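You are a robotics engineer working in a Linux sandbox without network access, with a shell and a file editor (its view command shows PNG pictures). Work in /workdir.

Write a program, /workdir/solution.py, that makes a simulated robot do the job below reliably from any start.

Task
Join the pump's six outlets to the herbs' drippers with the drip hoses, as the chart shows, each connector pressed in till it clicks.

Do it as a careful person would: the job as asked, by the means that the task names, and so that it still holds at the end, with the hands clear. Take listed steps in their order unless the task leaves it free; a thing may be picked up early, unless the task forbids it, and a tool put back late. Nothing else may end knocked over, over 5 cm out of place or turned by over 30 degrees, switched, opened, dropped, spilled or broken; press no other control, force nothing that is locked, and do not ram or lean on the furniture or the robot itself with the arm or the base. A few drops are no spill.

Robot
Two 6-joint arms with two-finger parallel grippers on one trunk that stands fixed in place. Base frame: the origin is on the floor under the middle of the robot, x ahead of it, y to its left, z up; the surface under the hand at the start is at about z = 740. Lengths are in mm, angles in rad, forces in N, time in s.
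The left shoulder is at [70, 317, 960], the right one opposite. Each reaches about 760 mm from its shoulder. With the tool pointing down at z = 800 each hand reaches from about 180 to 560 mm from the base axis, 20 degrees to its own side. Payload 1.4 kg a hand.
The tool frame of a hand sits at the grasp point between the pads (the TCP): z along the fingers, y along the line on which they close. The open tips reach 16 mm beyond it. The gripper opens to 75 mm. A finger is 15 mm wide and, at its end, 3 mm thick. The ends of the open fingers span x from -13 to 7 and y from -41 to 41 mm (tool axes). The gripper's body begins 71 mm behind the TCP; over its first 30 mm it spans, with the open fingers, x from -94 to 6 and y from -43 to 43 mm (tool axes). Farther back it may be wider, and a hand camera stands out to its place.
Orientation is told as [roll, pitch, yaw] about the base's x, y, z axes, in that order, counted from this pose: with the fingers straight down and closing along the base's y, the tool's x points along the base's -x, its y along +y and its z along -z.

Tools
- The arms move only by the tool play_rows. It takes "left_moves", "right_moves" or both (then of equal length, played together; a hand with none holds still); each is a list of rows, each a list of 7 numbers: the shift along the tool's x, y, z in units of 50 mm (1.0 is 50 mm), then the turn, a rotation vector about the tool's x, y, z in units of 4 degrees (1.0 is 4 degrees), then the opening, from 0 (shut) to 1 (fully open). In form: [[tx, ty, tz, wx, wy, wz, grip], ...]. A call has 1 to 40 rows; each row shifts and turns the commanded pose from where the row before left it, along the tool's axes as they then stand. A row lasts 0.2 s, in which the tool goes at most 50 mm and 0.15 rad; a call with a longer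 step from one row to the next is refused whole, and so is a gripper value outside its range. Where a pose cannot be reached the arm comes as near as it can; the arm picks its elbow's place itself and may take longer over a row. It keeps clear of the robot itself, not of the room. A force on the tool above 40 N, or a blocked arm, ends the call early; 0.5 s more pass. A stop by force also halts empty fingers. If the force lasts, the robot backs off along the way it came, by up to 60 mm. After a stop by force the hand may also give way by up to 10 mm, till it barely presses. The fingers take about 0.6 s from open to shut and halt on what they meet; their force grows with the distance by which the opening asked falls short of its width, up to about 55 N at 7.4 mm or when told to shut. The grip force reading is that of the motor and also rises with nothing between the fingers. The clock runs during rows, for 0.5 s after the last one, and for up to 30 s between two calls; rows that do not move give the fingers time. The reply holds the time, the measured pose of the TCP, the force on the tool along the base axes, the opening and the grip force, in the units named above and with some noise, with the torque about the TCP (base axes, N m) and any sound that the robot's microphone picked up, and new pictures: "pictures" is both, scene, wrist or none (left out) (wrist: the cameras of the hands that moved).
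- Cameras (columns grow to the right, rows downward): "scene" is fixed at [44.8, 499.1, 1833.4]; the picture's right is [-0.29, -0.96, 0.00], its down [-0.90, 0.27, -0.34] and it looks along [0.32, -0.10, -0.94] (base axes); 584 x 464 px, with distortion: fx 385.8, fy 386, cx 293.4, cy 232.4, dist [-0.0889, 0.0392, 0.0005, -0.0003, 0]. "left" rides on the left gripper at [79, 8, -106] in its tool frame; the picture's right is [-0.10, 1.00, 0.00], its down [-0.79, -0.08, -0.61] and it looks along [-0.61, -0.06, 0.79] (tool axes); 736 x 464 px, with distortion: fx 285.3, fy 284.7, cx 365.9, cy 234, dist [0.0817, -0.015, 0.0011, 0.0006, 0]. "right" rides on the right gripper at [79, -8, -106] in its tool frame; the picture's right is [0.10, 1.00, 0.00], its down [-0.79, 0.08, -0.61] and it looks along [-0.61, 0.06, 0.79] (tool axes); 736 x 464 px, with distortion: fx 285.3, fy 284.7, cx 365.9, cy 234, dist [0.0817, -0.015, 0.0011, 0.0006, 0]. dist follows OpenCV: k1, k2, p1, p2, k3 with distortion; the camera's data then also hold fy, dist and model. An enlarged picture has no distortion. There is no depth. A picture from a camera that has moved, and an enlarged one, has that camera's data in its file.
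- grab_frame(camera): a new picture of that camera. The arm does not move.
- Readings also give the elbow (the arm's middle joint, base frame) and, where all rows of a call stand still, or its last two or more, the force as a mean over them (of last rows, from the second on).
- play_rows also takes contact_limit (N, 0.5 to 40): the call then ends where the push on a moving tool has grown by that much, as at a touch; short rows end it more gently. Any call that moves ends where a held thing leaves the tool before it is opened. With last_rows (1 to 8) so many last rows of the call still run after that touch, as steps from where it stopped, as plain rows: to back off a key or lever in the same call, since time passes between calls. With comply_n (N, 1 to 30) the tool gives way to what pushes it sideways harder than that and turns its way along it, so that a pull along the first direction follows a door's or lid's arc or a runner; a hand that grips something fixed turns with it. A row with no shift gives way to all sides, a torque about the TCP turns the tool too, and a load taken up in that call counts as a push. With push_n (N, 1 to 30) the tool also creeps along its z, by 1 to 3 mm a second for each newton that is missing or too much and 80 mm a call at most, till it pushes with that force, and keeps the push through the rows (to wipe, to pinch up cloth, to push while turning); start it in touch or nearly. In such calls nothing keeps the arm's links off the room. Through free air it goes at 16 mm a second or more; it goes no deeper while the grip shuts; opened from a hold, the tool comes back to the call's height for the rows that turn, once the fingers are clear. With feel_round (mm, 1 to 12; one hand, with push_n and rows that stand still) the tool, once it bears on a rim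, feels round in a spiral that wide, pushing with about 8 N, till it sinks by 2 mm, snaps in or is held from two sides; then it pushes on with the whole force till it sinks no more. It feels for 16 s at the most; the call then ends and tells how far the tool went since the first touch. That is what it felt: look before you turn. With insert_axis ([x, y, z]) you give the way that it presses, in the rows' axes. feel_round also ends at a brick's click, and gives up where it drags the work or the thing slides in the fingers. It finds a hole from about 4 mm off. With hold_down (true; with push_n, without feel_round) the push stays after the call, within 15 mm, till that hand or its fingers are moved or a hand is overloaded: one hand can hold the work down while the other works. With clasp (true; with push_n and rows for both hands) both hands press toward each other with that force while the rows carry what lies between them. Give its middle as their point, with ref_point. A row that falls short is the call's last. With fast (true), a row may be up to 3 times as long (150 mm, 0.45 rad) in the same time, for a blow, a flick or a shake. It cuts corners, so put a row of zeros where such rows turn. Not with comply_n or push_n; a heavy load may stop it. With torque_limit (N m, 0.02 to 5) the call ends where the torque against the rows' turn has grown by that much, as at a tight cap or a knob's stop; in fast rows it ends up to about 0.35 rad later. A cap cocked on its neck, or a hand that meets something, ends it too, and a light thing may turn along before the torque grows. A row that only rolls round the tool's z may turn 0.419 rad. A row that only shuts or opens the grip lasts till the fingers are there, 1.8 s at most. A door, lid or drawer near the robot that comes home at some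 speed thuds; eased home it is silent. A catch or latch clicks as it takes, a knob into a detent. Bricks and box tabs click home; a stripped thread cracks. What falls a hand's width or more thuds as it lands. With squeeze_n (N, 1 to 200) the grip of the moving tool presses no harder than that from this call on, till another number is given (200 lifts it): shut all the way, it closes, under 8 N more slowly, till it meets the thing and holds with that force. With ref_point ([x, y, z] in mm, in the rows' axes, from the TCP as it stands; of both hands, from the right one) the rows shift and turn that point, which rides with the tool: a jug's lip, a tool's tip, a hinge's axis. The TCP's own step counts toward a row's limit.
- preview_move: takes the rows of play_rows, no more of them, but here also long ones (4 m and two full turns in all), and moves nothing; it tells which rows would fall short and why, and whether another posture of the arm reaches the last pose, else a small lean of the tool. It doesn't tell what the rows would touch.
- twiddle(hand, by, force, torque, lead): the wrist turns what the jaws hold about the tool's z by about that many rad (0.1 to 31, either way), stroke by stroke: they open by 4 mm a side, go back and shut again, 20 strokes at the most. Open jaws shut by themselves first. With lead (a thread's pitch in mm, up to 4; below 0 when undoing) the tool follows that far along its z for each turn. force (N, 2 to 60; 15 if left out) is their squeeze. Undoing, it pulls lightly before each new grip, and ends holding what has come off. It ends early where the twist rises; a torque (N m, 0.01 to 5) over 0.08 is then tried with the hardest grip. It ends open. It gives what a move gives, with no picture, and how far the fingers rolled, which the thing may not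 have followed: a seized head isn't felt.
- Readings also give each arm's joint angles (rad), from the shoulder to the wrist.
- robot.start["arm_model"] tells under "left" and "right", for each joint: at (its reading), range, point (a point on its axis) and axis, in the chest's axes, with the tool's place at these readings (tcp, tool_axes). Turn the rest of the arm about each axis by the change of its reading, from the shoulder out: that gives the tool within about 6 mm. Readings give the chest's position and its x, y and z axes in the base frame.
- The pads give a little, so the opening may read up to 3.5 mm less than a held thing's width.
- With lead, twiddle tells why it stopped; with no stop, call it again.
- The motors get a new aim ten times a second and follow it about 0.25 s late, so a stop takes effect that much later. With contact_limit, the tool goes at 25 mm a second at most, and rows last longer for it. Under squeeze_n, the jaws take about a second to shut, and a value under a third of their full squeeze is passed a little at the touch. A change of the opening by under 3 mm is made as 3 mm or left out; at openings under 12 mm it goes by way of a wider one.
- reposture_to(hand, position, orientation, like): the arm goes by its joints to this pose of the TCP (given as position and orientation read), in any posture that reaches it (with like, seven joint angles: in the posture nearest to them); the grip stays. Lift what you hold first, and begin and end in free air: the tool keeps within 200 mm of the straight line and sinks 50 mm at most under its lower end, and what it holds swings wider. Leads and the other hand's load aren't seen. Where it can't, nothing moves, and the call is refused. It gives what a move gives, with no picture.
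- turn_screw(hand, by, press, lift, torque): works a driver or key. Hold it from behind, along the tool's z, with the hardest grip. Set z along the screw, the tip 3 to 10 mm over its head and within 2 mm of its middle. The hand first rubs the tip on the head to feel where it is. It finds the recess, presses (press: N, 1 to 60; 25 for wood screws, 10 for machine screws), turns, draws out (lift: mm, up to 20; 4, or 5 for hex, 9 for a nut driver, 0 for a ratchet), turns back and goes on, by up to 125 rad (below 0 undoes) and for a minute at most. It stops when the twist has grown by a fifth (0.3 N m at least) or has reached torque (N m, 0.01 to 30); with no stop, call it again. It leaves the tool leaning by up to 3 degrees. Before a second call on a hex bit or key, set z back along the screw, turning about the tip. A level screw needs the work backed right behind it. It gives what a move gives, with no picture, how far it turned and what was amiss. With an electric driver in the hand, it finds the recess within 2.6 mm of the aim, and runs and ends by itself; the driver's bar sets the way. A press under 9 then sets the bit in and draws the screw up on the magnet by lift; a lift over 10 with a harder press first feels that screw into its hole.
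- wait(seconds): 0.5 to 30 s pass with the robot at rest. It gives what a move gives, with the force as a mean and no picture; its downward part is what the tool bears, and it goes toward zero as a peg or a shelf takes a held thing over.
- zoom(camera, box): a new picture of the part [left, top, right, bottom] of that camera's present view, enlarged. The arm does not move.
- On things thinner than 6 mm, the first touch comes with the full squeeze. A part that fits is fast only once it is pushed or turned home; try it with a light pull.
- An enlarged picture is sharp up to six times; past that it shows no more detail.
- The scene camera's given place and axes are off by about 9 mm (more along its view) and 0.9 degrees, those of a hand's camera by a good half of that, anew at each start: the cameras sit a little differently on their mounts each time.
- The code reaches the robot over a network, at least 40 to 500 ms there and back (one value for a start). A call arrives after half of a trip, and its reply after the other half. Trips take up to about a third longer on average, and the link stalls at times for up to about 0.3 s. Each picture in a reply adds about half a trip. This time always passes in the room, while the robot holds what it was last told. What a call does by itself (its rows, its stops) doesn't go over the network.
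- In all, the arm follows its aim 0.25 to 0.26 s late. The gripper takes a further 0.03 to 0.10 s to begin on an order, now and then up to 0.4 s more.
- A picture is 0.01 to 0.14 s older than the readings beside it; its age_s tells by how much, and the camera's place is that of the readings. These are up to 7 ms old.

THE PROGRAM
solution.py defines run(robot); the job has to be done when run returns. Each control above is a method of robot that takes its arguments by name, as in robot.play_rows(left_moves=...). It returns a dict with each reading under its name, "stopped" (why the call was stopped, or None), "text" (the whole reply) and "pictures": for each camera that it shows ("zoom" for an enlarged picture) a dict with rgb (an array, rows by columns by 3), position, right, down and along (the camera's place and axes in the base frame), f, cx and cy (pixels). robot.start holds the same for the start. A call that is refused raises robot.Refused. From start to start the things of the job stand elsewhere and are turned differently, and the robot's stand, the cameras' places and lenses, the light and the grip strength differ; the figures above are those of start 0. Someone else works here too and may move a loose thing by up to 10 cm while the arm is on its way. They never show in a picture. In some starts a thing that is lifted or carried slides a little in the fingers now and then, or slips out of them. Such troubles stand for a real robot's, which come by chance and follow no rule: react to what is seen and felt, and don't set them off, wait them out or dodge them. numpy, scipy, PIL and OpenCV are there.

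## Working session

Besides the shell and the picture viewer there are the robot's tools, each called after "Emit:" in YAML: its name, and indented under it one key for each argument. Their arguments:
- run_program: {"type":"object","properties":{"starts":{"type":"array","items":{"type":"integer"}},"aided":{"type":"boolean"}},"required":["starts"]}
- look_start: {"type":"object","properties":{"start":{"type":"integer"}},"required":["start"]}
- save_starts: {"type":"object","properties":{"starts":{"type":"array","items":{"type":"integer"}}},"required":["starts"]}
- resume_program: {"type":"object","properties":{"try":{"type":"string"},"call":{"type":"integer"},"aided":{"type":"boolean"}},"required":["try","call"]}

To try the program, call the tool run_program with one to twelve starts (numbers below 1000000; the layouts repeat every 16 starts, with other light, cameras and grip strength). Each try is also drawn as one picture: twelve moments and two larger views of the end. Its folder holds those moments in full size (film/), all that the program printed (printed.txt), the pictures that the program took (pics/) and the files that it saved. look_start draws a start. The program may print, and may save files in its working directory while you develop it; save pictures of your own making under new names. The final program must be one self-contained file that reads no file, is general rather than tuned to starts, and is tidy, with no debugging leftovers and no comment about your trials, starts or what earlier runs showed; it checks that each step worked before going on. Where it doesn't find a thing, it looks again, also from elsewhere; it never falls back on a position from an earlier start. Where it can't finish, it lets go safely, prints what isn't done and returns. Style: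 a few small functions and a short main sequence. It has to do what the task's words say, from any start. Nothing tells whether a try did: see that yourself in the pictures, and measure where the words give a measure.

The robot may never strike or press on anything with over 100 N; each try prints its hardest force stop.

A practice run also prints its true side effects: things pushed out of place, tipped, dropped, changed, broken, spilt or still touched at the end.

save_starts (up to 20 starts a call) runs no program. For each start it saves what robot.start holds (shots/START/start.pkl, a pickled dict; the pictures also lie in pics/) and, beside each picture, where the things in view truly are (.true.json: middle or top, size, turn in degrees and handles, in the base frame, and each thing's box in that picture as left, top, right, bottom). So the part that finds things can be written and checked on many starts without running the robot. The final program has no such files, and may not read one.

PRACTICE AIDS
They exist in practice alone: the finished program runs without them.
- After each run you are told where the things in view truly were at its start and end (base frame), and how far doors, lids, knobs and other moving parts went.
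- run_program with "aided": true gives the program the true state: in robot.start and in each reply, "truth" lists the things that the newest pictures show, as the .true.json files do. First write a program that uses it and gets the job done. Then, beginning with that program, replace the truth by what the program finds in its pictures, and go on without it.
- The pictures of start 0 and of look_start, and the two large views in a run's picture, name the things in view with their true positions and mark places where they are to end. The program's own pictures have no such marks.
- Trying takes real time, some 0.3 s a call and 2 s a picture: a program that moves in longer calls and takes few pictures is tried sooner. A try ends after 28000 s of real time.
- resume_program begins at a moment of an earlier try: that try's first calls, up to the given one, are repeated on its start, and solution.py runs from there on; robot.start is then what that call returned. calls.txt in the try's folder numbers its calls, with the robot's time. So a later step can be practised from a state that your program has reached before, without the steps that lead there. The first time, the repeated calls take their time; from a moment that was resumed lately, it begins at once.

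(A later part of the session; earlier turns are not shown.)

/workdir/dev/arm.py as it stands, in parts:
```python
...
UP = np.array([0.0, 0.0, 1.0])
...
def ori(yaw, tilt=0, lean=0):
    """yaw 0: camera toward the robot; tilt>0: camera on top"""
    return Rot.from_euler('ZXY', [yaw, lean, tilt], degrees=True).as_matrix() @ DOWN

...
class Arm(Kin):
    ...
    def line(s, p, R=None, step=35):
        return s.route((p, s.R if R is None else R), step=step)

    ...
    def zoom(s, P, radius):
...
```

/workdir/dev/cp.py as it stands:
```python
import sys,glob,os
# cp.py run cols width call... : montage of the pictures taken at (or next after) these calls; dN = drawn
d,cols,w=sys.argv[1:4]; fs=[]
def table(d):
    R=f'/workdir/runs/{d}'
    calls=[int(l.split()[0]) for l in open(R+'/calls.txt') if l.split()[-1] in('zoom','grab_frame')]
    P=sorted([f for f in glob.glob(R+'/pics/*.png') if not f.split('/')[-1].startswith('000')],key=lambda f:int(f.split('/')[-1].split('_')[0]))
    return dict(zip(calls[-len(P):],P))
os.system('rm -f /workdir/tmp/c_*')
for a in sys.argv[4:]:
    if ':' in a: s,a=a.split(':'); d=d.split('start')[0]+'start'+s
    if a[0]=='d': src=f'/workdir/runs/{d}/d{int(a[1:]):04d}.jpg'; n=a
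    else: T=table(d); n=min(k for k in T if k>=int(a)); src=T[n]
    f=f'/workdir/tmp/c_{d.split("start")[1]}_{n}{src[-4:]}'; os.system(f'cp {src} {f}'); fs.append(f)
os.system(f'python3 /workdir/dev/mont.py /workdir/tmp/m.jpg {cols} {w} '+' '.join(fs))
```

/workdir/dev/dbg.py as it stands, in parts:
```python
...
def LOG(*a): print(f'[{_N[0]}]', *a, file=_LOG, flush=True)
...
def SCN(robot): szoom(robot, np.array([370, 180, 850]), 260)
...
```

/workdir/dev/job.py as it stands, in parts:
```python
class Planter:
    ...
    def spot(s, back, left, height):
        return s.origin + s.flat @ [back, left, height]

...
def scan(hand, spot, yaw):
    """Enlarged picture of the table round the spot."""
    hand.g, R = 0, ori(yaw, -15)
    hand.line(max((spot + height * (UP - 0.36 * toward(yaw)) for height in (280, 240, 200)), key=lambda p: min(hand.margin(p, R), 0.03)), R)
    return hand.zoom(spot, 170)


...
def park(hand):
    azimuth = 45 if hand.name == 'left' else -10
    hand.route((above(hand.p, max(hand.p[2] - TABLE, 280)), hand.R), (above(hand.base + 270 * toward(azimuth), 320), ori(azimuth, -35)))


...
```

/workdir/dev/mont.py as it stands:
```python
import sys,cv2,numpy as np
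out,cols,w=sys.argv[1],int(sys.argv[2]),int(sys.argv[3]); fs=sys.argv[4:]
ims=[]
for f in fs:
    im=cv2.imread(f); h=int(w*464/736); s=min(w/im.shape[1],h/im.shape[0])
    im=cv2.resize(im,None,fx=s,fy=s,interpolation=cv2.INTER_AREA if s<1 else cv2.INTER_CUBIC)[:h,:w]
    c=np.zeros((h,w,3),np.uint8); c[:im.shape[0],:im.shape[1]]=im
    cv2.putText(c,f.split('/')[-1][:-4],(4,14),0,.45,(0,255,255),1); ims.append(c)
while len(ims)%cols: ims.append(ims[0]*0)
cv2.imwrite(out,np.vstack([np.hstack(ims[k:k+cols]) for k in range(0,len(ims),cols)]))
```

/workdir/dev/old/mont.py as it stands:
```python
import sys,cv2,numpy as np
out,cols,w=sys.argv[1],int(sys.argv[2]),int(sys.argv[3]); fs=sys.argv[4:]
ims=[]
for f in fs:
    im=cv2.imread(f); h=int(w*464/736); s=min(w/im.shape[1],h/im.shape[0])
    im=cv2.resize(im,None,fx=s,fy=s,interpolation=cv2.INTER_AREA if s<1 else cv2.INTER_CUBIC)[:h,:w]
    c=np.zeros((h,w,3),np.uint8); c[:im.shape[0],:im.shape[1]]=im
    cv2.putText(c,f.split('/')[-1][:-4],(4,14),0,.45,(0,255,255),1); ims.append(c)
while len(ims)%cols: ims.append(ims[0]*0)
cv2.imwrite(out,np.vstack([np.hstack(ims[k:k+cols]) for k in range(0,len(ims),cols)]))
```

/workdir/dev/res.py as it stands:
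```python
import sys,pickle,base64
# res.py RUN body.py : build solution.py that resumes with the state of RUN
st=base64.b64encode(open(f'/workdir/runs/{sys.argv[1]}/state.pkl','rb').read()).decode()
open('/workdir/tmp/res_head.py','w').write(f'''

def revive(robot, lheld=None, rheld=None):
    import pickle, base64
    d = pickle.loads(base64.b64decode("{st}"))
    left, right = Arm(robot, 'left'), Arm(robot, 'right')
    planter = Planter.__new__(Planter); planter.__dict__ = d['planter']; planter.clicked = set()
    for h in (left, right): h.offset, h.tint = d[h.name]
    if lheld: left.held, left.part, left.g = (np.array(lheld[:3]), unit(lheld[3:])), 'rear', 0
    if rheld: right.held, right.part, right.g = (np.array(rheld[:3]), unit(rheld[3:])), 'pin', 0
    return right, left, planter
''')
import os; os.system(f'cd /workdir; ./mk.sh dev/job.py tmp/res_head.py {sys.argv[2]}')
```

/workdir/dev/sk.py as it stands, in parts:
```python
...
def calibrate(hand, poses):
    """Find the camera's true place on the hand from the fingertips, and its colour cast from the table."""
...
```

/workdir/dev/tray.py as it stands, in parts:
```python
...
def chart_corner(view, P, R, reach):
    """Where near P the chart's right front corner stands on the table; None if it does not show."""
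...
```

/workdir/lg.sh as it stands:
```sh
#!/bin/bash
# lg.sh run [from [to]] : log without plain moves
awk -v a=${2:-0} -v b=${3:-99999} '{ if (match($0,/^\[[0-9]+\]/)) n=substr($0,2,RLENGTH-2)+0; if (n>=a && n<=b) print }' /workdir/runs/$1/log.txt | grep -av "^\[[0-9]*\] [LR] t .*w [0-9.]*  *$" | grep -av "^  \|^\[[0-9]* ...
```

Emit:
resume_program:
  try: "031_start3"
  call: 39
  aided: true

```text
start 3: the program ran to its end; ended at 111 s after 54 calls; force stops 0; side effects: dp hose5 a is still touched; dp chart is still touched; picture: runs/036_start3/film.png
truly, at the start (base frame, mm): drip hose middle [426.0, -112.0, 742.0]; hose connector middle [342.0, -157.0, 747.0], turned 104.0 degrees; hose connector middle [331.0, -118.0, 747.0], turned -72.0 degrees; drip hose middle [427.0, 619.0, 744.0]; hose connector middle [386.0, 705.0, 747.0], turned 11.0 degrees; hose connector middle [424.0, 715.0, 747.0], turned 15.0 degrees; drip hose middle [482.0, 613.0, 742.0]; hose connector middle [460.0, 706.0, 747.0], turned -2.0 degrees; hose connector middle [500.0, 706.0, 747.0], turned -177.0 degrees; drip hose middle [556.0, 624.0, 742.0]; hose connector middle [534.0, 716.0, 747.0], turned -1.0 degrees; hose connector middle [574.0, 717.0, 747.0], turned -176.0 degrees; drip hose middle [547.0, 64.0, 745.0]; hose connector middle [475.0, 3.0, 747.0], turned -60.0 degrees; hose connector middle [454.0, 37.0, 747.0], turned 123.0 degrees; drip hose middle [590.0, -178.0, 742.0]
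truly, at the end (base frame, mm): drip hose middle [426.0, -112.0, 742.0]; hose connector middle [342.0, -157.0, 747.0], turned 104.0 degrees; hose connector middle [331.0, -118.0, 747.0], turned -72.0 degrees; drip hose middle [427.0, 619.0, 744.0]; hose connector middle [386.0, 705.0, 747.0], turned 11.0 degrees; hose connector middle [424.0, 715.0, 747.0], turned 15.0 degrees; drip hose middle [482.0, 613.0, 742.0]; hose connector middle [460.0, 706.0, 747.0], turned -2.0 degrees; hose connector middle [500.0, 706.0, 747.0], turned -177.0 degrees; drip hose middle [556.0, 624.0, 742.0]; hose connector middle [534.0, 716.0, 747.0], turned -1.0 degrees; hose connector middle [574.0, 717.0, 747.0], turned -176.0 degrees; drip hose middle [538.0, -35.0, 764.0]; hose connector middle [545.0, -199.0, 783.0], turned 80.0 degrees; hose connector middle [449.0, 59.0, 747.0], turned -90.0 degrees; drip hose middle [590.0, -178.0, 742.0]
```

```bash
cd /workdir; awk '{ if (match($0,/^\[[0-9]+\]/)) n=substr($0,2,RLENGTH-2)+0; if (n>=24) print }' runs/036_start3/log.txt | grep -av truth | sed 's/  */ /g' | cut -c1-130; python3 dev/mont.py tmp/m.jpg 3 600 $(ls runs/036_start3/pics/*zoom.png | tail -9)
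```

```text
[24] corner [538.54 77.78 740. ] [-30.45 -17.63 0. ] 0.9117494
[25] R t 89.7 1 cmd [ 536.2 -109.5 780. ] err [ 0.3 -0.4 -0.4] [ 0.1 -0. -0.3] F [-3.8 1. 1.3] w 3.4 
[26] corner [509.08 58.54 740. ] [16.48 -8.29 0. ] 0.9046283
[27] L t 93.5 14 cmd [549.6 30.4 783.6] err [2.7 1.6 3.1] [ 0. -0.3 -0. ] F [ 0. -0.8 1.5] w 0.0 
[31] R t 95.2 1 cmd [ 536.2 -109.5 780. ] err [ 1.2 -0.3 0.7] [ 0.1 -0.2 -0.2] F [-1.1 0.1 0. ] w 3.4 
[32] R t 96.1 1 cmd [ 536.6 -117.4 780. ] err [ 0.3 -0.5 -0.1] [-0. 0. -0.1] F [-2.5 0.1 0.4] w 3.4 
[33] R t 97.0 1 cmd [ 537.1 -125.4 780. ] err [-0.8 -0.5 -0.9] [ 0. -0. -0.2] F [ 1.5 0.8 -1.2] w 3.4 
[35] R t 98.1 1 cmd [ 537.5 -133.4 780. ] err [-0.3 -0.7 0. ] [-0. 0.1 0. ] F [-0.6 0. 0. ] w 3.4 
[36] R t 99.0 1 cmd [ 537.9 -141.4 780. ] err [-0.1 0. -0.1] [-0.1 -0.1 -0.1] F [-4.2 0. 1.8] w 3.4 
[37] R t 99.8 1 cmd [ 538.3 -149.4 780. ] err [ 0.6 -0.2 1.1] [ 0.1 -0.1 -0.1] F [-2.1 -0.7 0.9] w 3.4 
[39] R t 100.9 1 cmd [ 538.8 -157.4 780. ] err [ 0.2 -0.9 2.1] [ 0.1 -0. -0. ] F [ 0.7 0.8 -0.2] w 3.4 
[40] R t 101.8 1 cmd [ 539.2 -165.4 780. ] err [1.1 0.1 0.8] [ 0.1 -0.1 0. ] F [-1.5 1.4 0.3] w 3.6 
[41] R t 102.7 1 cmd [ 539.6 -173.4 780. ] err [ 0.8 -0. 1.5] [ 0.1 -0.1 -0.1] F [-1.7 0.8 0.1] w 3.6 
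[43] R t 103.8 1 cmd [ 540. -181.4 780. ] err [0.4 0.4 1.7] [ 0.1 -0. 0.1] F [-4.4 2. 1.4] w 3.6 
[44] R t 104.7 1 cmd [ 540.5 -189.3 780. ] err [-0.1 1.5 1.2] [0.3 0. 0.1] F [-2.2 1. 0.2] w 3.6 
[45] R t 105.6 1 cmd [ 540.9 -197.3 780. ] err [1.3 1.6 2.1] [ 0.4 -0. 0. ] F [-3.8 1.1 1.1] w 3.6 
[47] R t 106.7 1 cmd [ 541.3 -205.3 780. ] err [0.7 3.4 2.4] [0.7 0.1 0.2] F [-3.4 2.8 -0.3] w 3.6 
[48] R t 107.6 1 cmd [ 541.8 -213.3 780. ] err [-0.9 4.7 2.5] [1.1 0.1 0.3] F [-3.2 4. -0.1] w 3.6 
[49] R t 108.5 1 cmd [ 542.2 -221.3 780. ] err [-1.9 6.6 2.6] [1.7 0.2 0.5] F [-2.6 4.8 0.1] w 3.6 
[51] R t 109.6 1 cmd [ 542.6 -229.3 780. ] err [-2.6 8.5 3.3] [2. 0.2 0.7] F [-2.6 6.3 -0.2] w 3.6 
[52] R t 110.6 1 cmd [ 543. -237.3 780. ] err [-2.8 9.3 2.8] [2.4 0.3 0.6] F [-3.9 7.8 -0.3] w 3.4 
```

View /workdir/tmp/m.jpg

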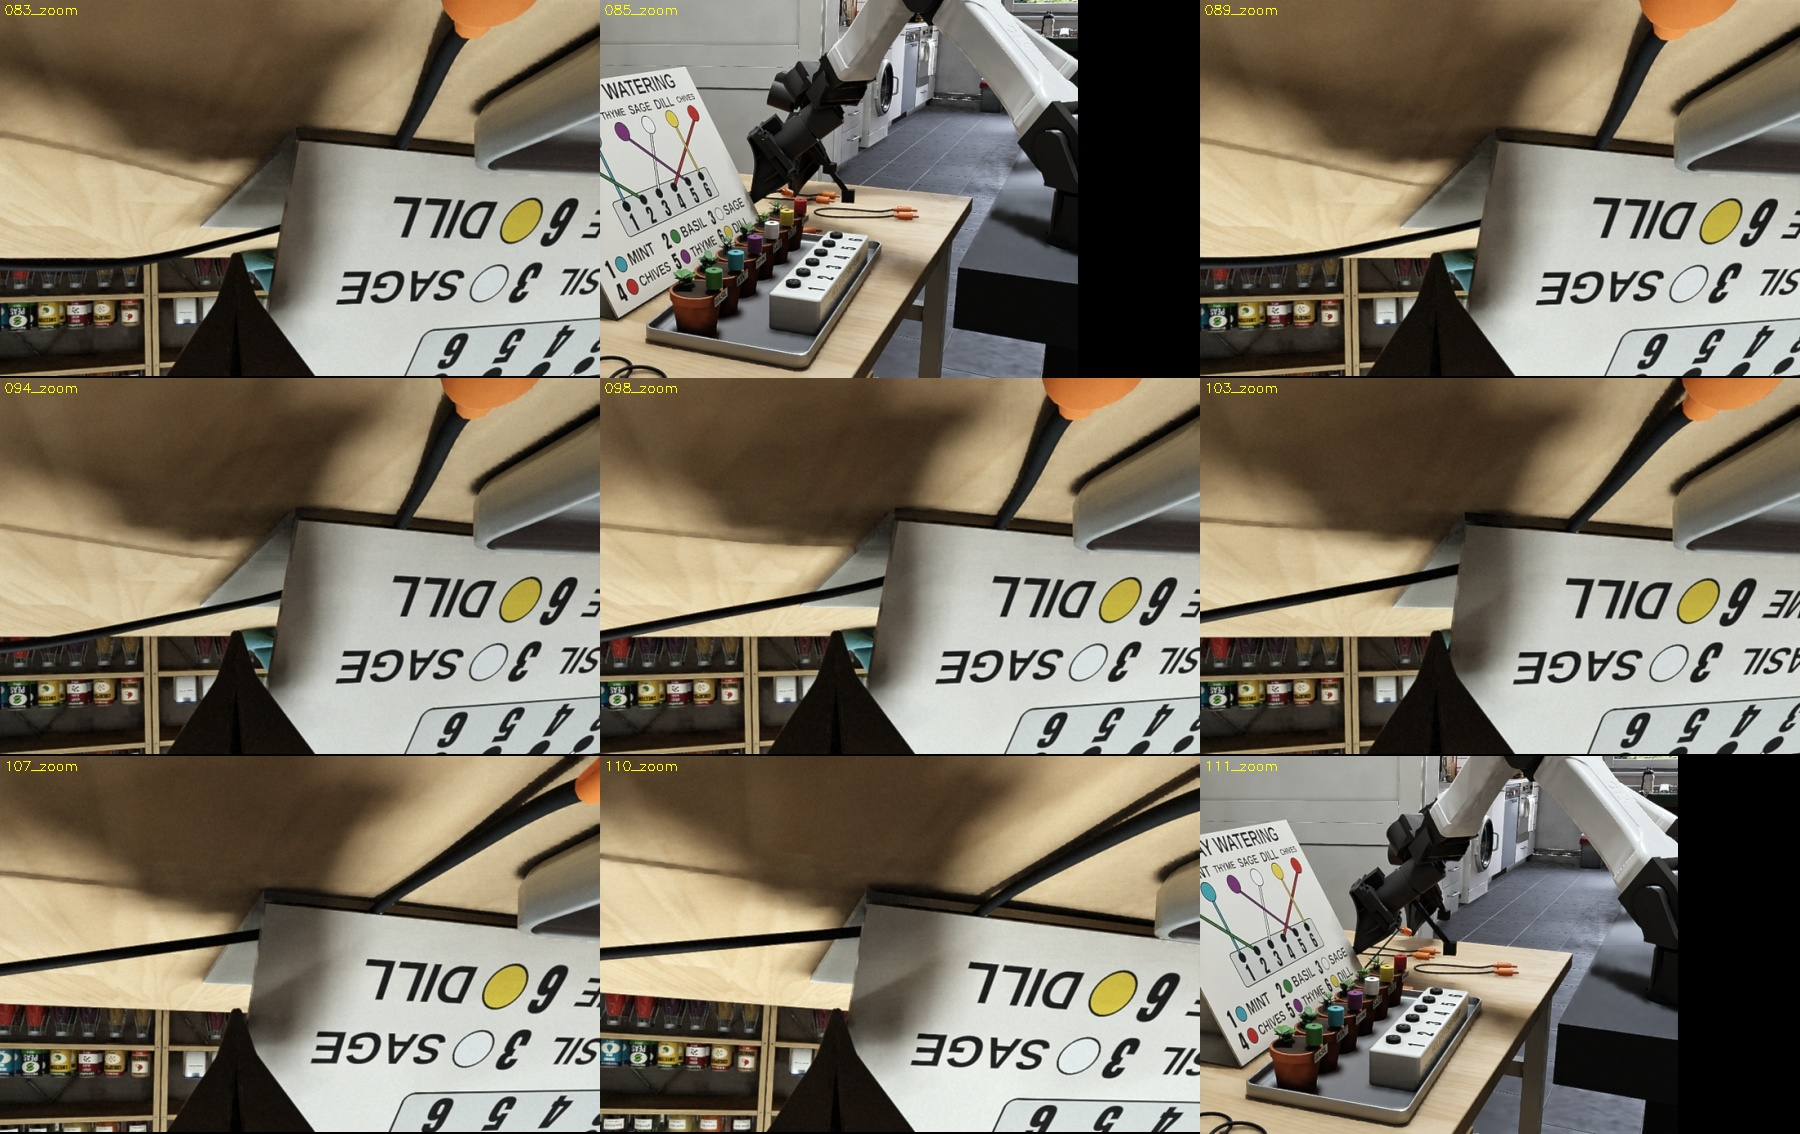

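```bash
cd /workdir; tail -2 runs/036_start3/calls.txt; cat > dev/e18.py <<'E'


def run(robot):
    right, left, planter = revive(robot, None, (-6.4, -1.2, 14, 0.89, 0, -0.45))
    left.g = 0
    out = -planter.flat[:, 1]
    right.p, right.R = np.array([543., -237.3, 780.]), ori(80, -50)
    c = np.array([525., 50, 740])
    for k in range(16):
        right.line(right.p + 8 * out - 1.0 * UP * (k < 10))
        if k % 2: left.zoom(c, 60); LOG(left.force)
        if -right.force @ out > 24: break
    left.zoom(c, 60); SCN(robot)
E
python3 dev/res.py 031_start3 dev/e18.py
```

```text
92 110.7 s zoom
93 111.0 s zoom
```

Emit:
resume_program:
  try: "036_start3"
  call: 91
  aided: true

```text
start 3: the program ran to its end; ended at 128 s after 29 calls; force stops 0; side effects: dp hose5 a is still touched; dp chart is still touched; picture: runs/037_start3/film.png
truly, at the start (base frame, mm): drip hose middle [426.0, -112.0, 742.0]; hose connector middle [342.0, -157.0, 747.0], turned 104.0 degrees; hose connector middle [331.0, -118.0, 747.0], turned -72.0 degrees; drip hose middle [427.0, 619.0, 744.0]; hose connector middle [386.0, 705.0, 747.0], turned 11.0 degrees; hose connector middle [424.0, 715.0, 747.0], turned 15.0 degrees; drip hose middle [482.0, 613.0, 742.0]; hose connector middle [460.0, 706.0, 747.0], turned -2.0 degrees; hose connector middle [500.0, 706.0, 747.0], turned -177.0 degrees; drip hose middle [556.0, 624.0, 742.0]; hose connector middle [534.0, 716.0, 747.0], turned -1.0 degrees; hose connector middle [574.0, 717.0, 747.0], turned -176.0 degrees; drip hose middle [547.0, 64.0, 745.0]; hose connector middle [475.0, 3.0, 747.0], turned -60.0 degrees; hose connector middle [454.0, 37.0, 747.0], turned 123.0 degrees; drip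 hose middle [590.0, -178.0, 742.0]
truly, at the end (base frame, mm): drip hose middle [426.0, -112.0, 742.0]; hose connector middle [342.0, -157.0, 747.0], turned 104.0 degrees; hose connector middle [331.0, -118.0, 747.0], turned -72.0 degrees; drip hose middle [427.0, 619.0, 744.0]; hose connector middle [386.0, 705.0, 747.0], turned 11.0 degrees; hose connector middle [424.0, 715.0, 747.0], turned 15.0 degrees; drip hose middle [482.0, 613.0, 742.0]; hose connector middle [460.0, 706.0, 747.0], turned -2.0 degrees; hose connector middle [500.0, 706.0, 747.0], turned -177.0 degrees; drip hose middle [556.0, 624.0, 742.0]; hose connector middle [534.0, 716.0, 747.0], turned -1.0 degrees; hose connector middle [574.0, 717.0, 747.0], turned -176.0 degrees; drip hose middle [542.0, -110.0, 774.0]; hose connector middle [550.0, -284.0, 787.0], turned 160.0 degrees; hose connector middle [460.0, 9.0, 750.0], turned -38.0 degrees; drip hose middle [590.0, -178.0, 742.0]
```

```bash
cd /workdir; grep -av truth runs/037_start3/log.txt | sed 's/  */ /g' | cut -c1-130 | tail -32; python3 dev/mont.py tmp/m.jpg 3 500 $(ls runs/037_start3/pics/*zoom.png | tail -9)
```

```text
[3] R t 111.9 1 cmd [ 543.4 -245.3 779. ] err [-3.1 11.3 4.3] [2.8 0.4 0.8] F [-5.3 8.1 0.1] w 3.4 
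[4] R t 112.8 1 cmd [ 543.9 -253.3 778. ] err [-3.9 13.2 4.7] [3.2 0.4 0.8] F [-2.9 9.1 0. ] w 3.4 
[5] [-2. -2.6 0.6]
[6] R t 114.0 1 cmd [ 544.3 -261.3 777. ] err [-4.1 14.3 6.2] [3.7 0.6 0.9] F [-2.9 8.8 -0.2] w 3.4 
[7] R t 114.8 1 cmd [ 544.7 -269.3 776. ] err [-3.7 16.3 6.7] [4.1 0.6 0.9] F [ 0.8 8.5 -1.6] w 3.4 
[8] [-2. -2.6 0.6]
[9] R t 116.0 1 cmd [ 545.1 -277.2 775. ] err [-4.2 18.4 7.3] [4.6 0.5 0.7] F [ 0.8 11. -1.4] w 3.4 
[10] R t 116.9 1 cmd [ 545.6 -285.2 774. ] err [-5. 19.4 8.8] [5.1 0.7 0.9] F [-4. 11.7 -0.2] w 3.4 
[11] [-2. -2.6 0.6]
[12] R t 118.0 1 cmd [ 546. -293.2 773. ] err [-4.5 21.7 8.1] [5.4 0.9 0.8] F [-2.2 12.3 1.2] w 3.4 
[13] R t 118.8 1 cmd [ 546.4 -301.2 772. ] err [-4.1 23.6 8.5] [5.9 1.1 0.7] F [-1.6 14.6 -0.8] w 3.4 
[14] [-2. -2.6 0.6]
[15] R t 120.0 1 cmd [ 546.9 -309.2 771. ] err [-4.5 25.4 9.8] [6.5 1.2 0.7] F [-3.9 15.9 0.1] w 3.4 
[16] R t 120.9 1 cmd [ 547.3 -317.2 770. ] err [-5.6 27.5 10.4] [6.8 1.3 0.5] F [-2.6 16.3 -0.9] w 3.4 
[17] [-2. -2.6 0.6]
[18] R t 122.0 1 cmd [ 547.7 -325.2 770. ] err [-5.9 28.8 11.3] [7.3 1.5 0.4] F [-3.1 17.6 -1.2] w 3.4 
[19] R t 122.9 1 cmd [ 548.1 -333.2 770. ] err [-6.2 31.3 13.3] [7.8 1.7 0.4] F [-2.4 19.2 -0.9] w 3.4 
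[20] [-2. -2.6 0.6]
[21] R t 124.0 1 cmd [ 548.6 -341.2 770. ] err [-5.8 33. 13.9] [8.1 1.9 0.2] F [-3. 19. -0.9] w 3.4 
[22] R t 124.8 1 cmd [ 549. -349.1 770. ] err [-5.6 34.5 14.3] [ 8.5 2.1 -0.1] F [-3.2 20.6 -0.5] w 3.4 
[23] [-2. -2.6 0.6]
[24] R t 125.9 1 cmd [ 549.4 -357.1 770. ] err [-5.2 36.7 15.3] [ 9. 2.4 -0.1] F [-4. 23.3 0. ] w 3.4 
[25] R t 126.8 1 cmd [ 549.8 -365.1 770. ] err [-6.1 39. 16.6] [ 9.3 2.5 -0.3] F [-2.7 22.8 -1. ] w 3.4 
[26] [-2. -2.6 0.6]
```

View /workdir/tmp/m.jpg

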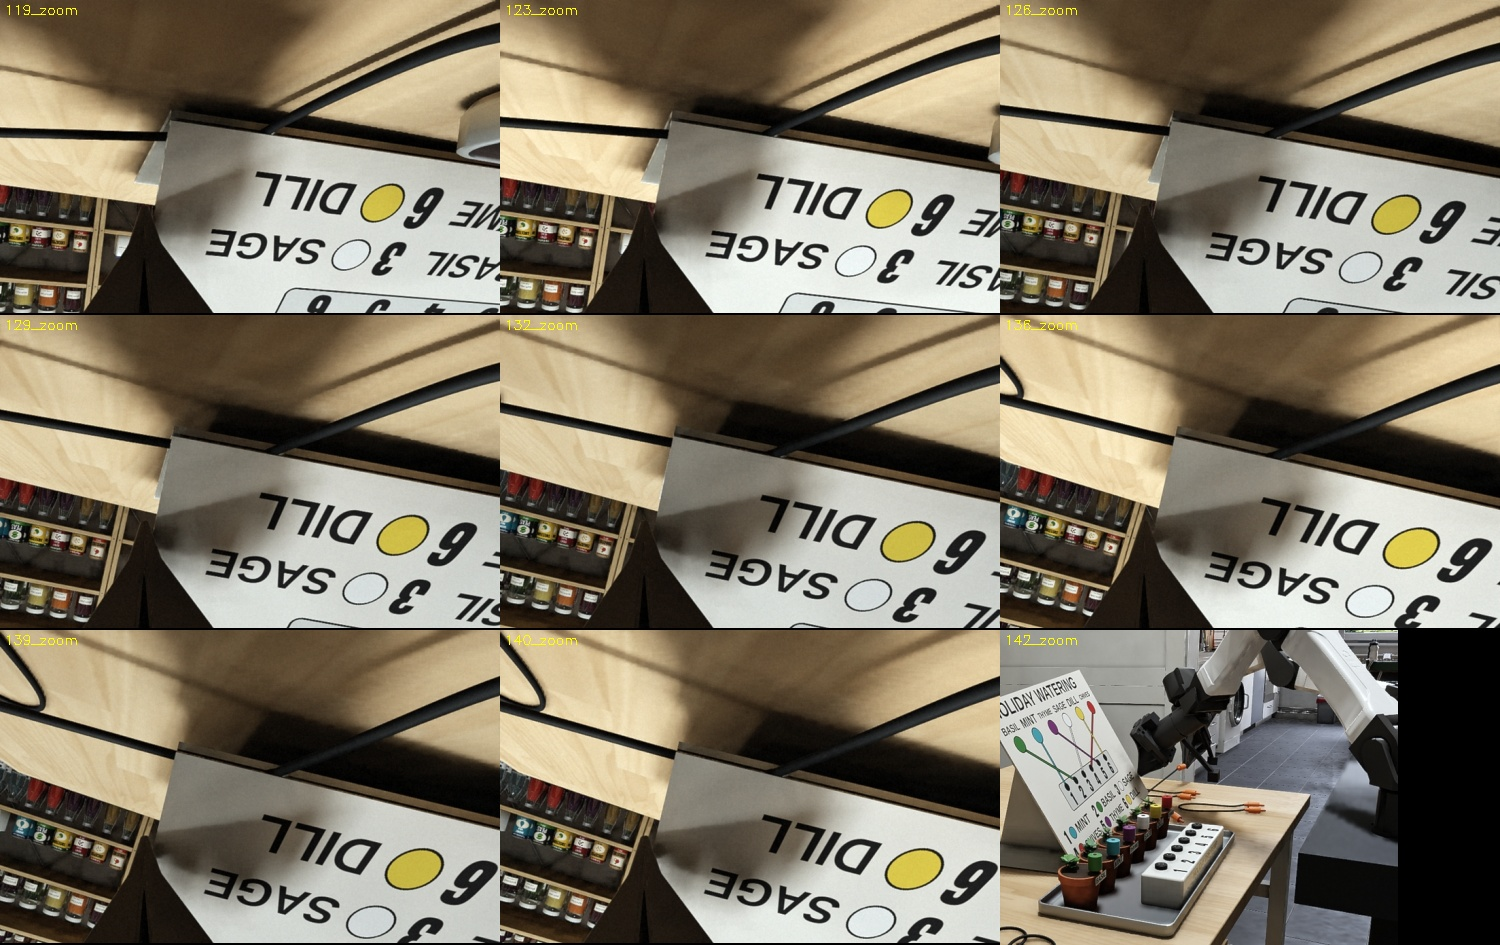

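```bash
cd /workdir; cat > dev/e19.py <<'E'


def run(robot):
    right, left, planter = revive(robot)
    park(left)
    view = scan(right, planter.bench + [20, 0, 0], 10)
    c = chart_corner(view, planter.spot(180, -210, 0), planter.flat, 90)
    right.line(c + [-60, -40, 110], ori(30, -15))
    c = chart_corner(right.zoom(c, 100), c, planter.flat, 70)
    for yaw, off in ((20, (-25, -25, 45)), (90, (-20, -25, 45)), (120, (-10, -35, 45))):
        right.line(c + off, ori(yaw, -40))
        right.zoom(c, 35)
E
python3 dev/res.py 031_start2 dev/e19.py
```

```text
(no output)
```

Emit:
resume_program:
  try: "031_start2"
  call: 39
  aided: true

```text
start 2: the program ran to its end; ended at 71 s after 13 calls; force stops 0; side effects: none; picture: runs/038_start2/film.png
truly, at the start (base frame, mm): drip hose middle [377.0, -65.0, 742.0]; hose connector middle [282.0, -78.0, 747.0], turned 83.0 degrees; hose connector middle [285.0, -38.0, 747.0], turned -92.0 degrees; drip hose middle [299.0, 645.0, 742.0]; hose connector middle [316.0, 739.0, 747.0], turned -25.0 degrees; hose connector middle [354.0, 724.0, 747.0], turned 160.0 degrees; drip hose middle [430.0, 663.0, 742.0]; hose connector middle [410.0, 756.0, 747.0], turned -2.0 degrees; hose connector middle [450.0, 756.0, 747.0], turned -178.0 degrees; drip hose middle [506.0, 684.0, 742.0]; hose connector middle [483.0, 777.0, 747.0], turned 0.0 degrees; hose connector middle [523.0, 778.0, 747.0], turned -176.0 degrees; drip hose middle [470.0, 62.0, 744.0]; hose connector middle [377.0, 46.0, 747.0], turned -70.0 degrees; hose connector middle [376.0, 85.0, 747.0], turned 94.0 degrees; drip hose middle [454.0, -164.0, 742.0]
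truly, at the end (base frame, mm): drip hose middle [377.0, -65.0, 742.0]; hose connector middle [282.0, -78.0, 747.0], turned 83.0 degrees; hose connector middle [285.0, -38.0, 747.0], turned -92.0 degrees; drip hose middle [299.0, 645.0, 742.0]; hose connector middle [316.0, 739.0, 747.0], turned -25.0 degrees; hose connector middle [354.0, 724.0, 747.0], turned 160.0 degrees; drip hose middle [430.0, 663.0, 742.0]; hose connector middle [410.0, 756.0, 747.0], turned -2.0 degrees; hose connector middle [450.0, 756.0, 747.0], turned -178.0 degrees; drip hose middle [506.0, 684.0, 742.0]; hose connector middle [483.0, 777.0, 747.0], turned 0.0 degrees; hose connector middle [523.0, 778.0, 747.0], turned -176.0 degrees; drip hose middle [470.0, 62.0, 744.0]; hose connector middle [377.0, 46.0, 747.0], turned -70.0 degrees; hose connector middle [376.0, 85.0, 747.0], turned 94.0 degrees; drip hose middle [454.0, -164.0, 742.0]
```

```bash
cd /workdir; grep -av truth runs/038_start2/log.txt | sed 's/  */ /g' | cut -c1-130 | tail -8; python3 dev/mont.py tmp/m.jpg 2 736 $(ls runs/038_start2/pics/*zoom.png | tail -4)
```

```text
[3] L t 60.1 2 cmd [ 250.9 490.8 1060. ] err [0.6 0.7 0.4] [0.1 0.2 0.1] F [-0.1 -1.2 -1.3] w 75.1 
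[4] R t 61.6 4 cmd [ 250.7 -87.1 1020. ] err [1.1 0.1 0.3] [0.1 0.1 0.1] F [ 0.6 0.6 -0.2] w 0.0 
[5] corner [478.22 116.32 740. ] [ 10.78 -23.97 0. ] 0.8068092
[6] R t 64.2 9 cmd [428.4 52.1 850. ] err [1.9 1.3 1. ] [ 0.1 -0.5 -0. ] F [-4.8 -4.1 -0.4] w 0.0 
[7] corner [488.36 92.07 740. ] [-12.16 -2.05 0. ] 0.83784616
[8] R t 65.8 4 cmd [451.2 65.3 785. ] err [1. 2.9 2.5] [ 0.5 -0.1 0.2] F [0.7 1.2 1.3] w 0.0 
[10] R t 68.9 11 cmd [456.2 65.3 785. ] err [1.3 1.3 2.1] [ 0.5 -0.2 -0.3] F [-1.6 -1.2 0.2] w 0.0 
[12] R t 70.8 5 cmd [466.2 55.3 785. ] err [0.8 1.2 2.3] [ 0.1 -0.3 -0.2] F [3.2 2.6 0.5] w 0.0 
```

View /workdir/tmp/m.jpg

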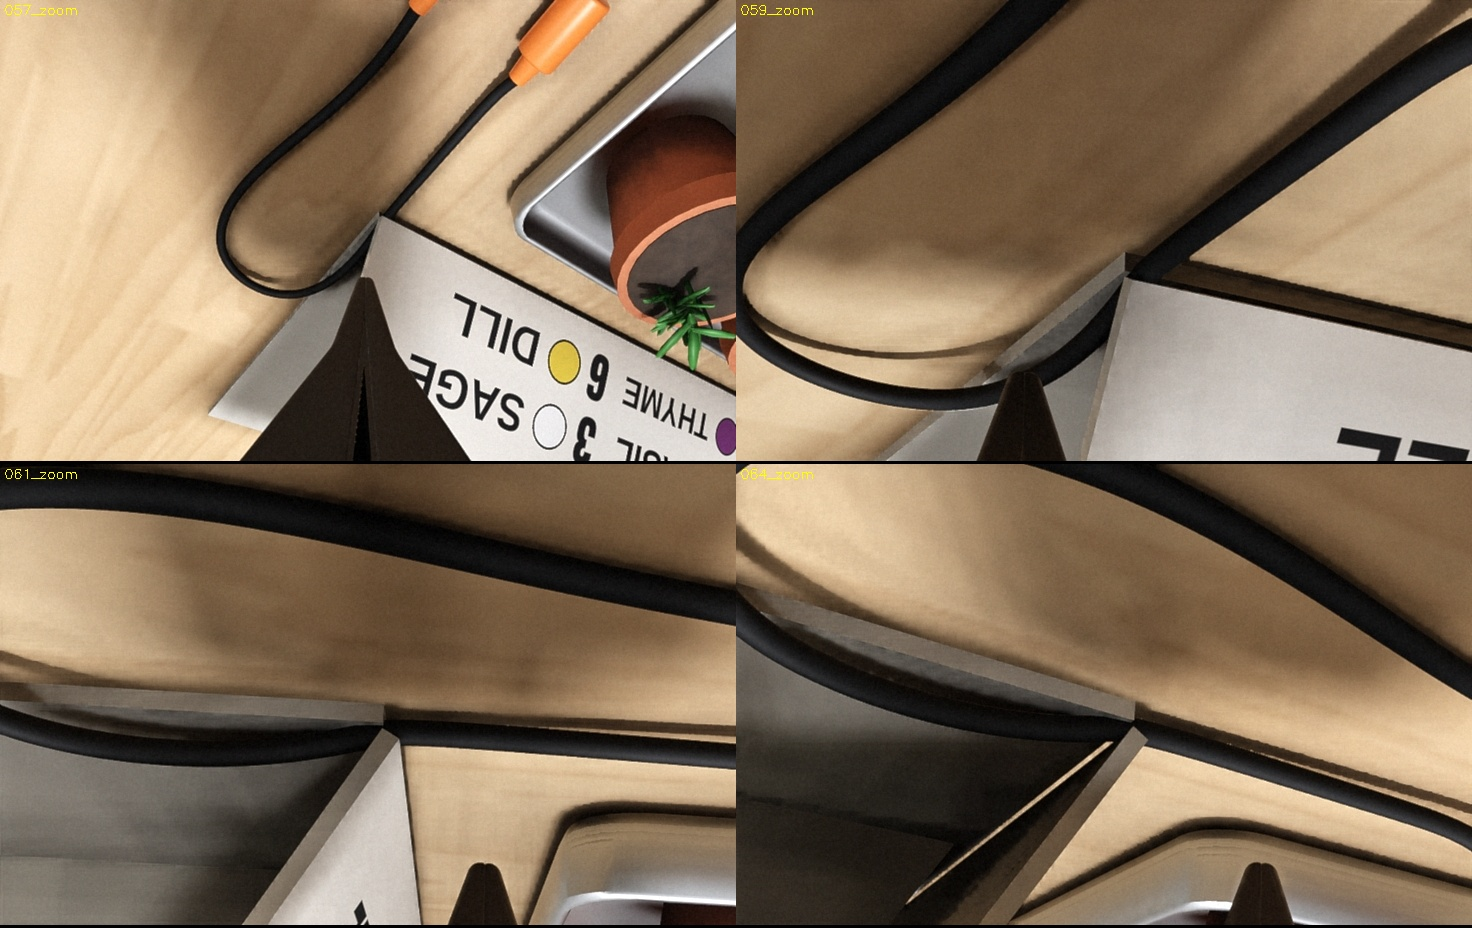

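```bash
cd /workdir
python3 dev/cp.py 031_start4 4 450 2 4 6 8 10 12 14 0:808 0:811 0:d353 0:d357 0:d387 12:d976 12:d978 12:d980 12:d1056; W=150 ./lg.sh 031_start12 968 981 | grep -v truth; cut -c1-110 runs/031_start4/log.txt | head -8
```

```text
[968] JOINED 5 10
[976] lying (([515.81, 676.66, 723.3 ]), ([-0.05, 1. , -0.03])) 0.0012911019
[976] lying (([554. , 675.47, 723.48]), ([-0.05, 1. , -0.03])) 0.0015915224
[978] fit [532.33 718.85 729.81] [ 0.01 1. -0.03] moved [16.53 42.18 6.51] 0.85
[980] fit [524.24 721.78 740.45] [ 0.01 1. -0.03] moved [-8.1 2.93 10.64] 0.0
[980] fit [520.53 716.95 720.79] [ 0.01 1. -0.03] moved [-11.8 -1.9 -9.02] 0.0
[980] TROUBLE a connector is not where it was advance>fetch>lift_any>pick_waist>reach_down>track
[1] R t 1.4 4 cmd [300. -80. 930.] err [0.6 0.5 1.1] [-0.   0.2 -0.3] F [0.7 0.9 0.2] w 59.8  
[3] R t 2.7 3 cmd [ 288. -105.  930.] err [0.1 0.2 0.7] [ 0.1  0.  -0.2] F [2.2 1.8 0.9] w 59.8  
[5] L t 4.6 6 cmd [300. 560. 930.] err [-0.4  0.6 -0.7] [ 0.   0.3 -0.3] F [-2.6 -2.2  0.1] w 59.8  
[7] L t 5.9 3 cmd [288. 575. 930.] err [0.1 0.7 0. ] [ 0.4 -0.  -0.1] F [-0.1 -0.1  0.7] w 59.8  
[9] L t 7.2 3 cmd [276. 590. 930.] err [-0.5  0.4 -0.5] [-0.  -0.1 -0.1] F [-0.6 -1.2 -0.7] w 59.8  
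[11] L t 8.5 3 cmd [264. 605. 930.] err [-0.5  0.1 -0.3] [-0.2  0.  -0.2] F [0.4 0.7 0. ] w 59.8  
[13] L t 9.8 3 cmd [252. 620. 930.] err [-1.  -0.4  0.2] [ 0.  -0.1 -0.1] F [0.9 0.6 0.7] w 59.8  
[14] Traceback (most recent call last):
```

View /workdir/tmp/m.jpg

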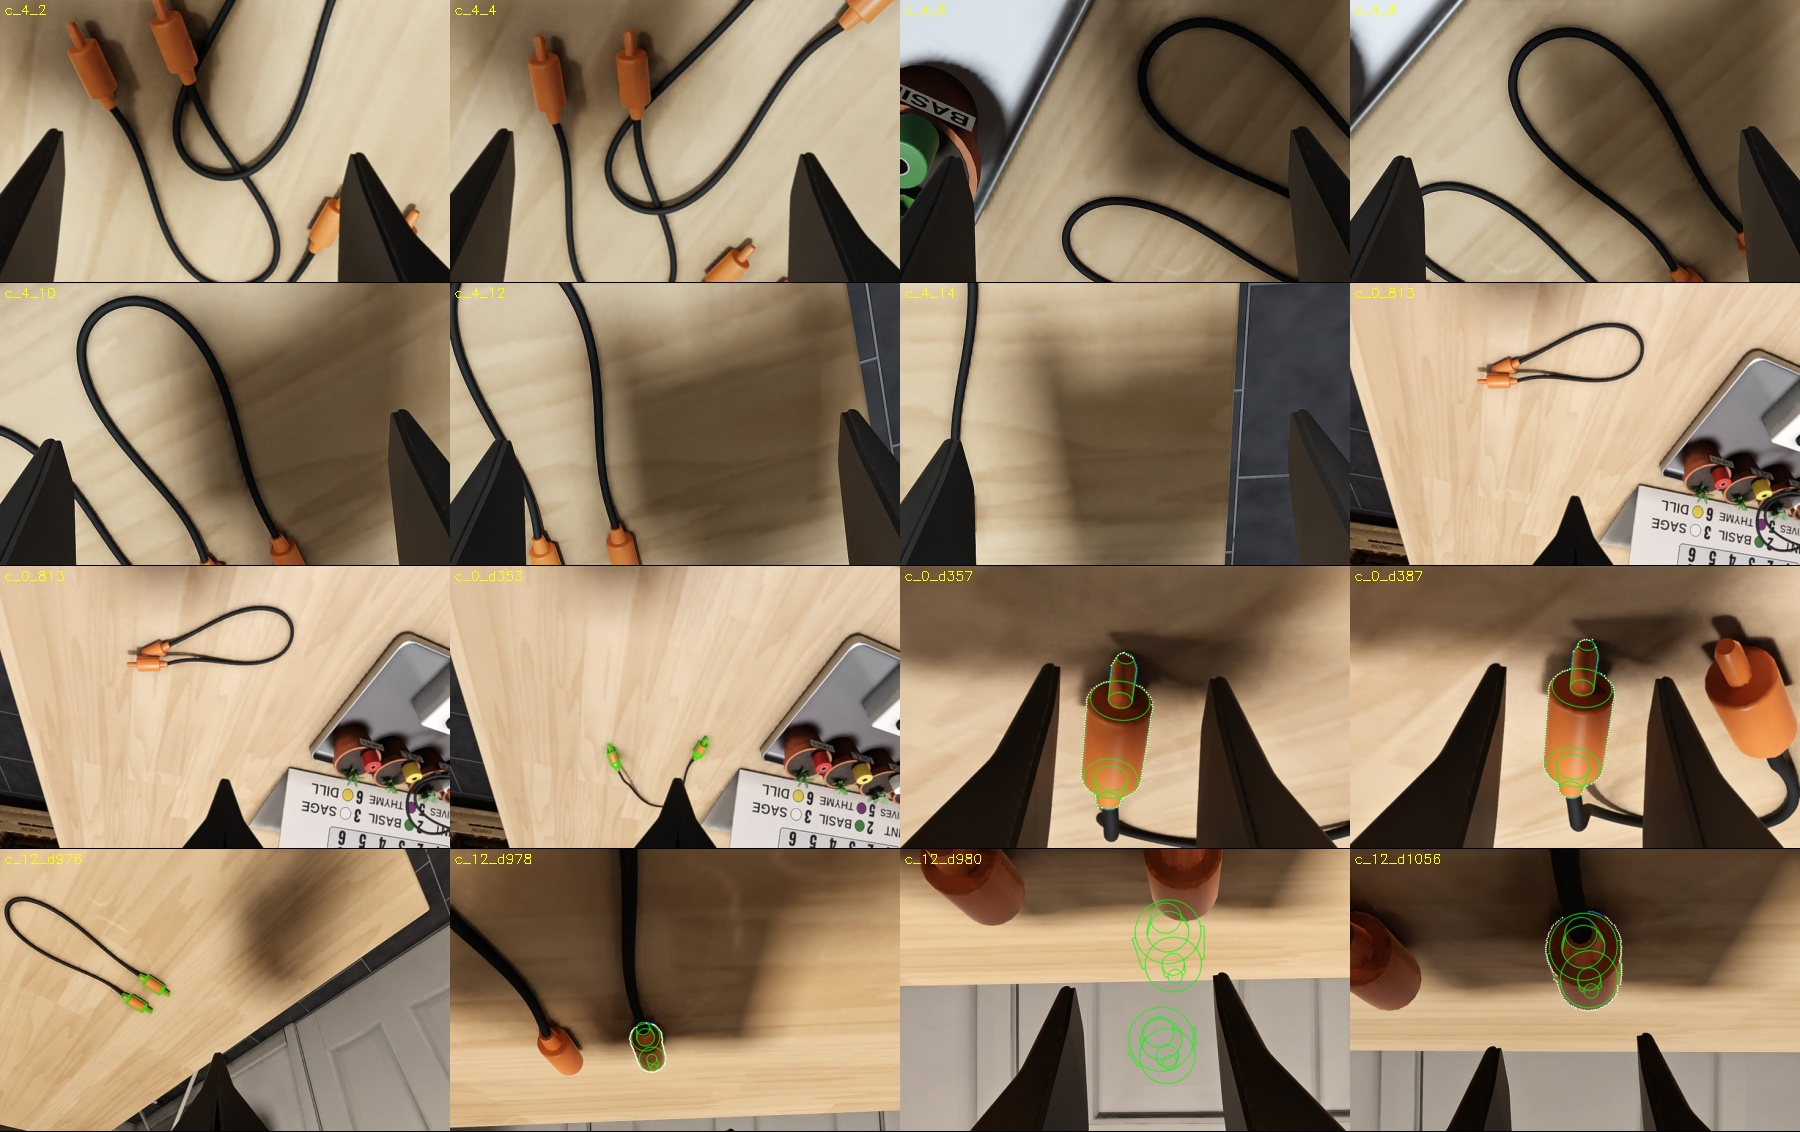

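```bash
cd /workdir; for s in 0 1 5 10 12; do echo "== $s"; grep -a "landing\|not lie free\|JOINED" runs/031_start$s/log.txt | sed 's/array//; s/  */ /g; s/TROUBLE.*/FAIL/; s/landing//; s/\(\.[0-9][0-9]\)[0-9]*/\1/g; s/, 740. //' | tr '\n' ' '; echo; done; python3 dev/cp.py 031_start10 4 450 127 131 143 147 761 765 776 780 792 796 867 871 882 1050 1054 0:457
```

```text
== 0
[90]  (([ 255. , -159.01]), 65) 0.00 False [205] JOINED 1 6 [243]  (([ 255. , -159.01]), 65) 0.02 True [350] JOINED 0 7 [448]  (([ 255. , -159.01]), 65) 0.01 False [457] FAIL [463]  (([ 345. , -159.01]), 55) -0.03 True [615] JOINED 4 8 [681]  (([ 255. , -159.01]), 65) 0.01 False [787] JOINED 2 9 
== 1
[104]  (([ 355. , -238.82]), 65) -0.02 True [196] JOINED 1 6 [231]  (([ 370. , -238.82]), 65) -0.03 True [345] JOINED 0 7 [383]  (([ 370. , -238.82]), 65) -0.04 False [409]  (([ 340. , -238.82]), 65) -0.06 False [526] JOINED 4 8 [594]  (([ 355. , -238.82]), 65) -0.03 True [693] JOINED 2 9 [760]  (([ 355. , -238.82]), 65) -0.03 False [883] JOINED 5 10 [947]  (([ 370. , -238.82]), 65) -0.04 True [1200] JOINED 3 11 
== 5
[104]  (([ 276.33, -158.47]), 65) 0.16 False [212] JOINED 1 6 [252]  (([ 276.33, -158.47]), 65) 0.15 True [372] JOINED 0 7 [412]  (([ 276.33, -158.47]), 65) 0.14 True [540] JOINED 4 8 [598]  (([ 276.33, -158.47]), 65) 0.16 False [726] JOINED 2 9 [788]  (([ 276.33, -158.47]), 65) 0.14 True [1037] JOINED 5 10 [1103]  (([ 276.33, -158.47]), 65) 0.14 False [1366] JOINED 3 11 
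== 10
[122]  (([ 291.15, -202.08]), 55) 0.06 True [131] FAIL [137]  (([ 291.15, -202.08]), 55) 0.05 False [147] FAIL [153]  (([ 291.15, -202.08]), 55) 0.05 True [273] JOINED 1 6 [308]  (([ 291.15, -202.08]), 55) 0.05 False [423] JOINED 0 7 [538]  (([ 291.15, -202.08]), 55) 0.06 False [666] JOINED 4 8 [755]  (([ 291.15, -202.08]), 55) 0.05 False [765] FAIL [771]  (([ 291.15, -202.08]), 55) 0.05 True [780] FAIL [786]  (([ 291.15, -202.08]), 55) 0.05 False [796] FAIL [861]  (([ 291.15, -202.08]), 55) 0.05 False [871] FAIL [877]  (([ 291.15, -202.08]), 55) 0.05 True [975] JOINED 2 9 [1044]  (([ 291.15, -202.08]), 55) 0.05 False [1054] FAIL [1060]  (([ 291.15, -202.08]), 55) 0.05 True [1089]  (([ 291.15, -202.08]), 55) 0.07 True [1220] JOINED 5 10 
== 12
[120]  (([ 325. , -211.17]), 55) 0.19 True [253] JOINED 1 6 [291]  (([ 325. , -211.17]), 55) 0.19 False [426] JOINED 0 7 [464]  (([ 325. , -211.17]), 55) 0.17 True [578] JOINED 4 8 [640]  (([ 325. , -211.17]), 55) 0.18 False [771] JOINED 2 9 [834]  (([ 325. , -211.17]), 55) 0.18 False [968] JOINED 5 10 [1108]  (([ 325. , -211.17]), 55) 0.19 False [1279] JOINED 3 11 
```

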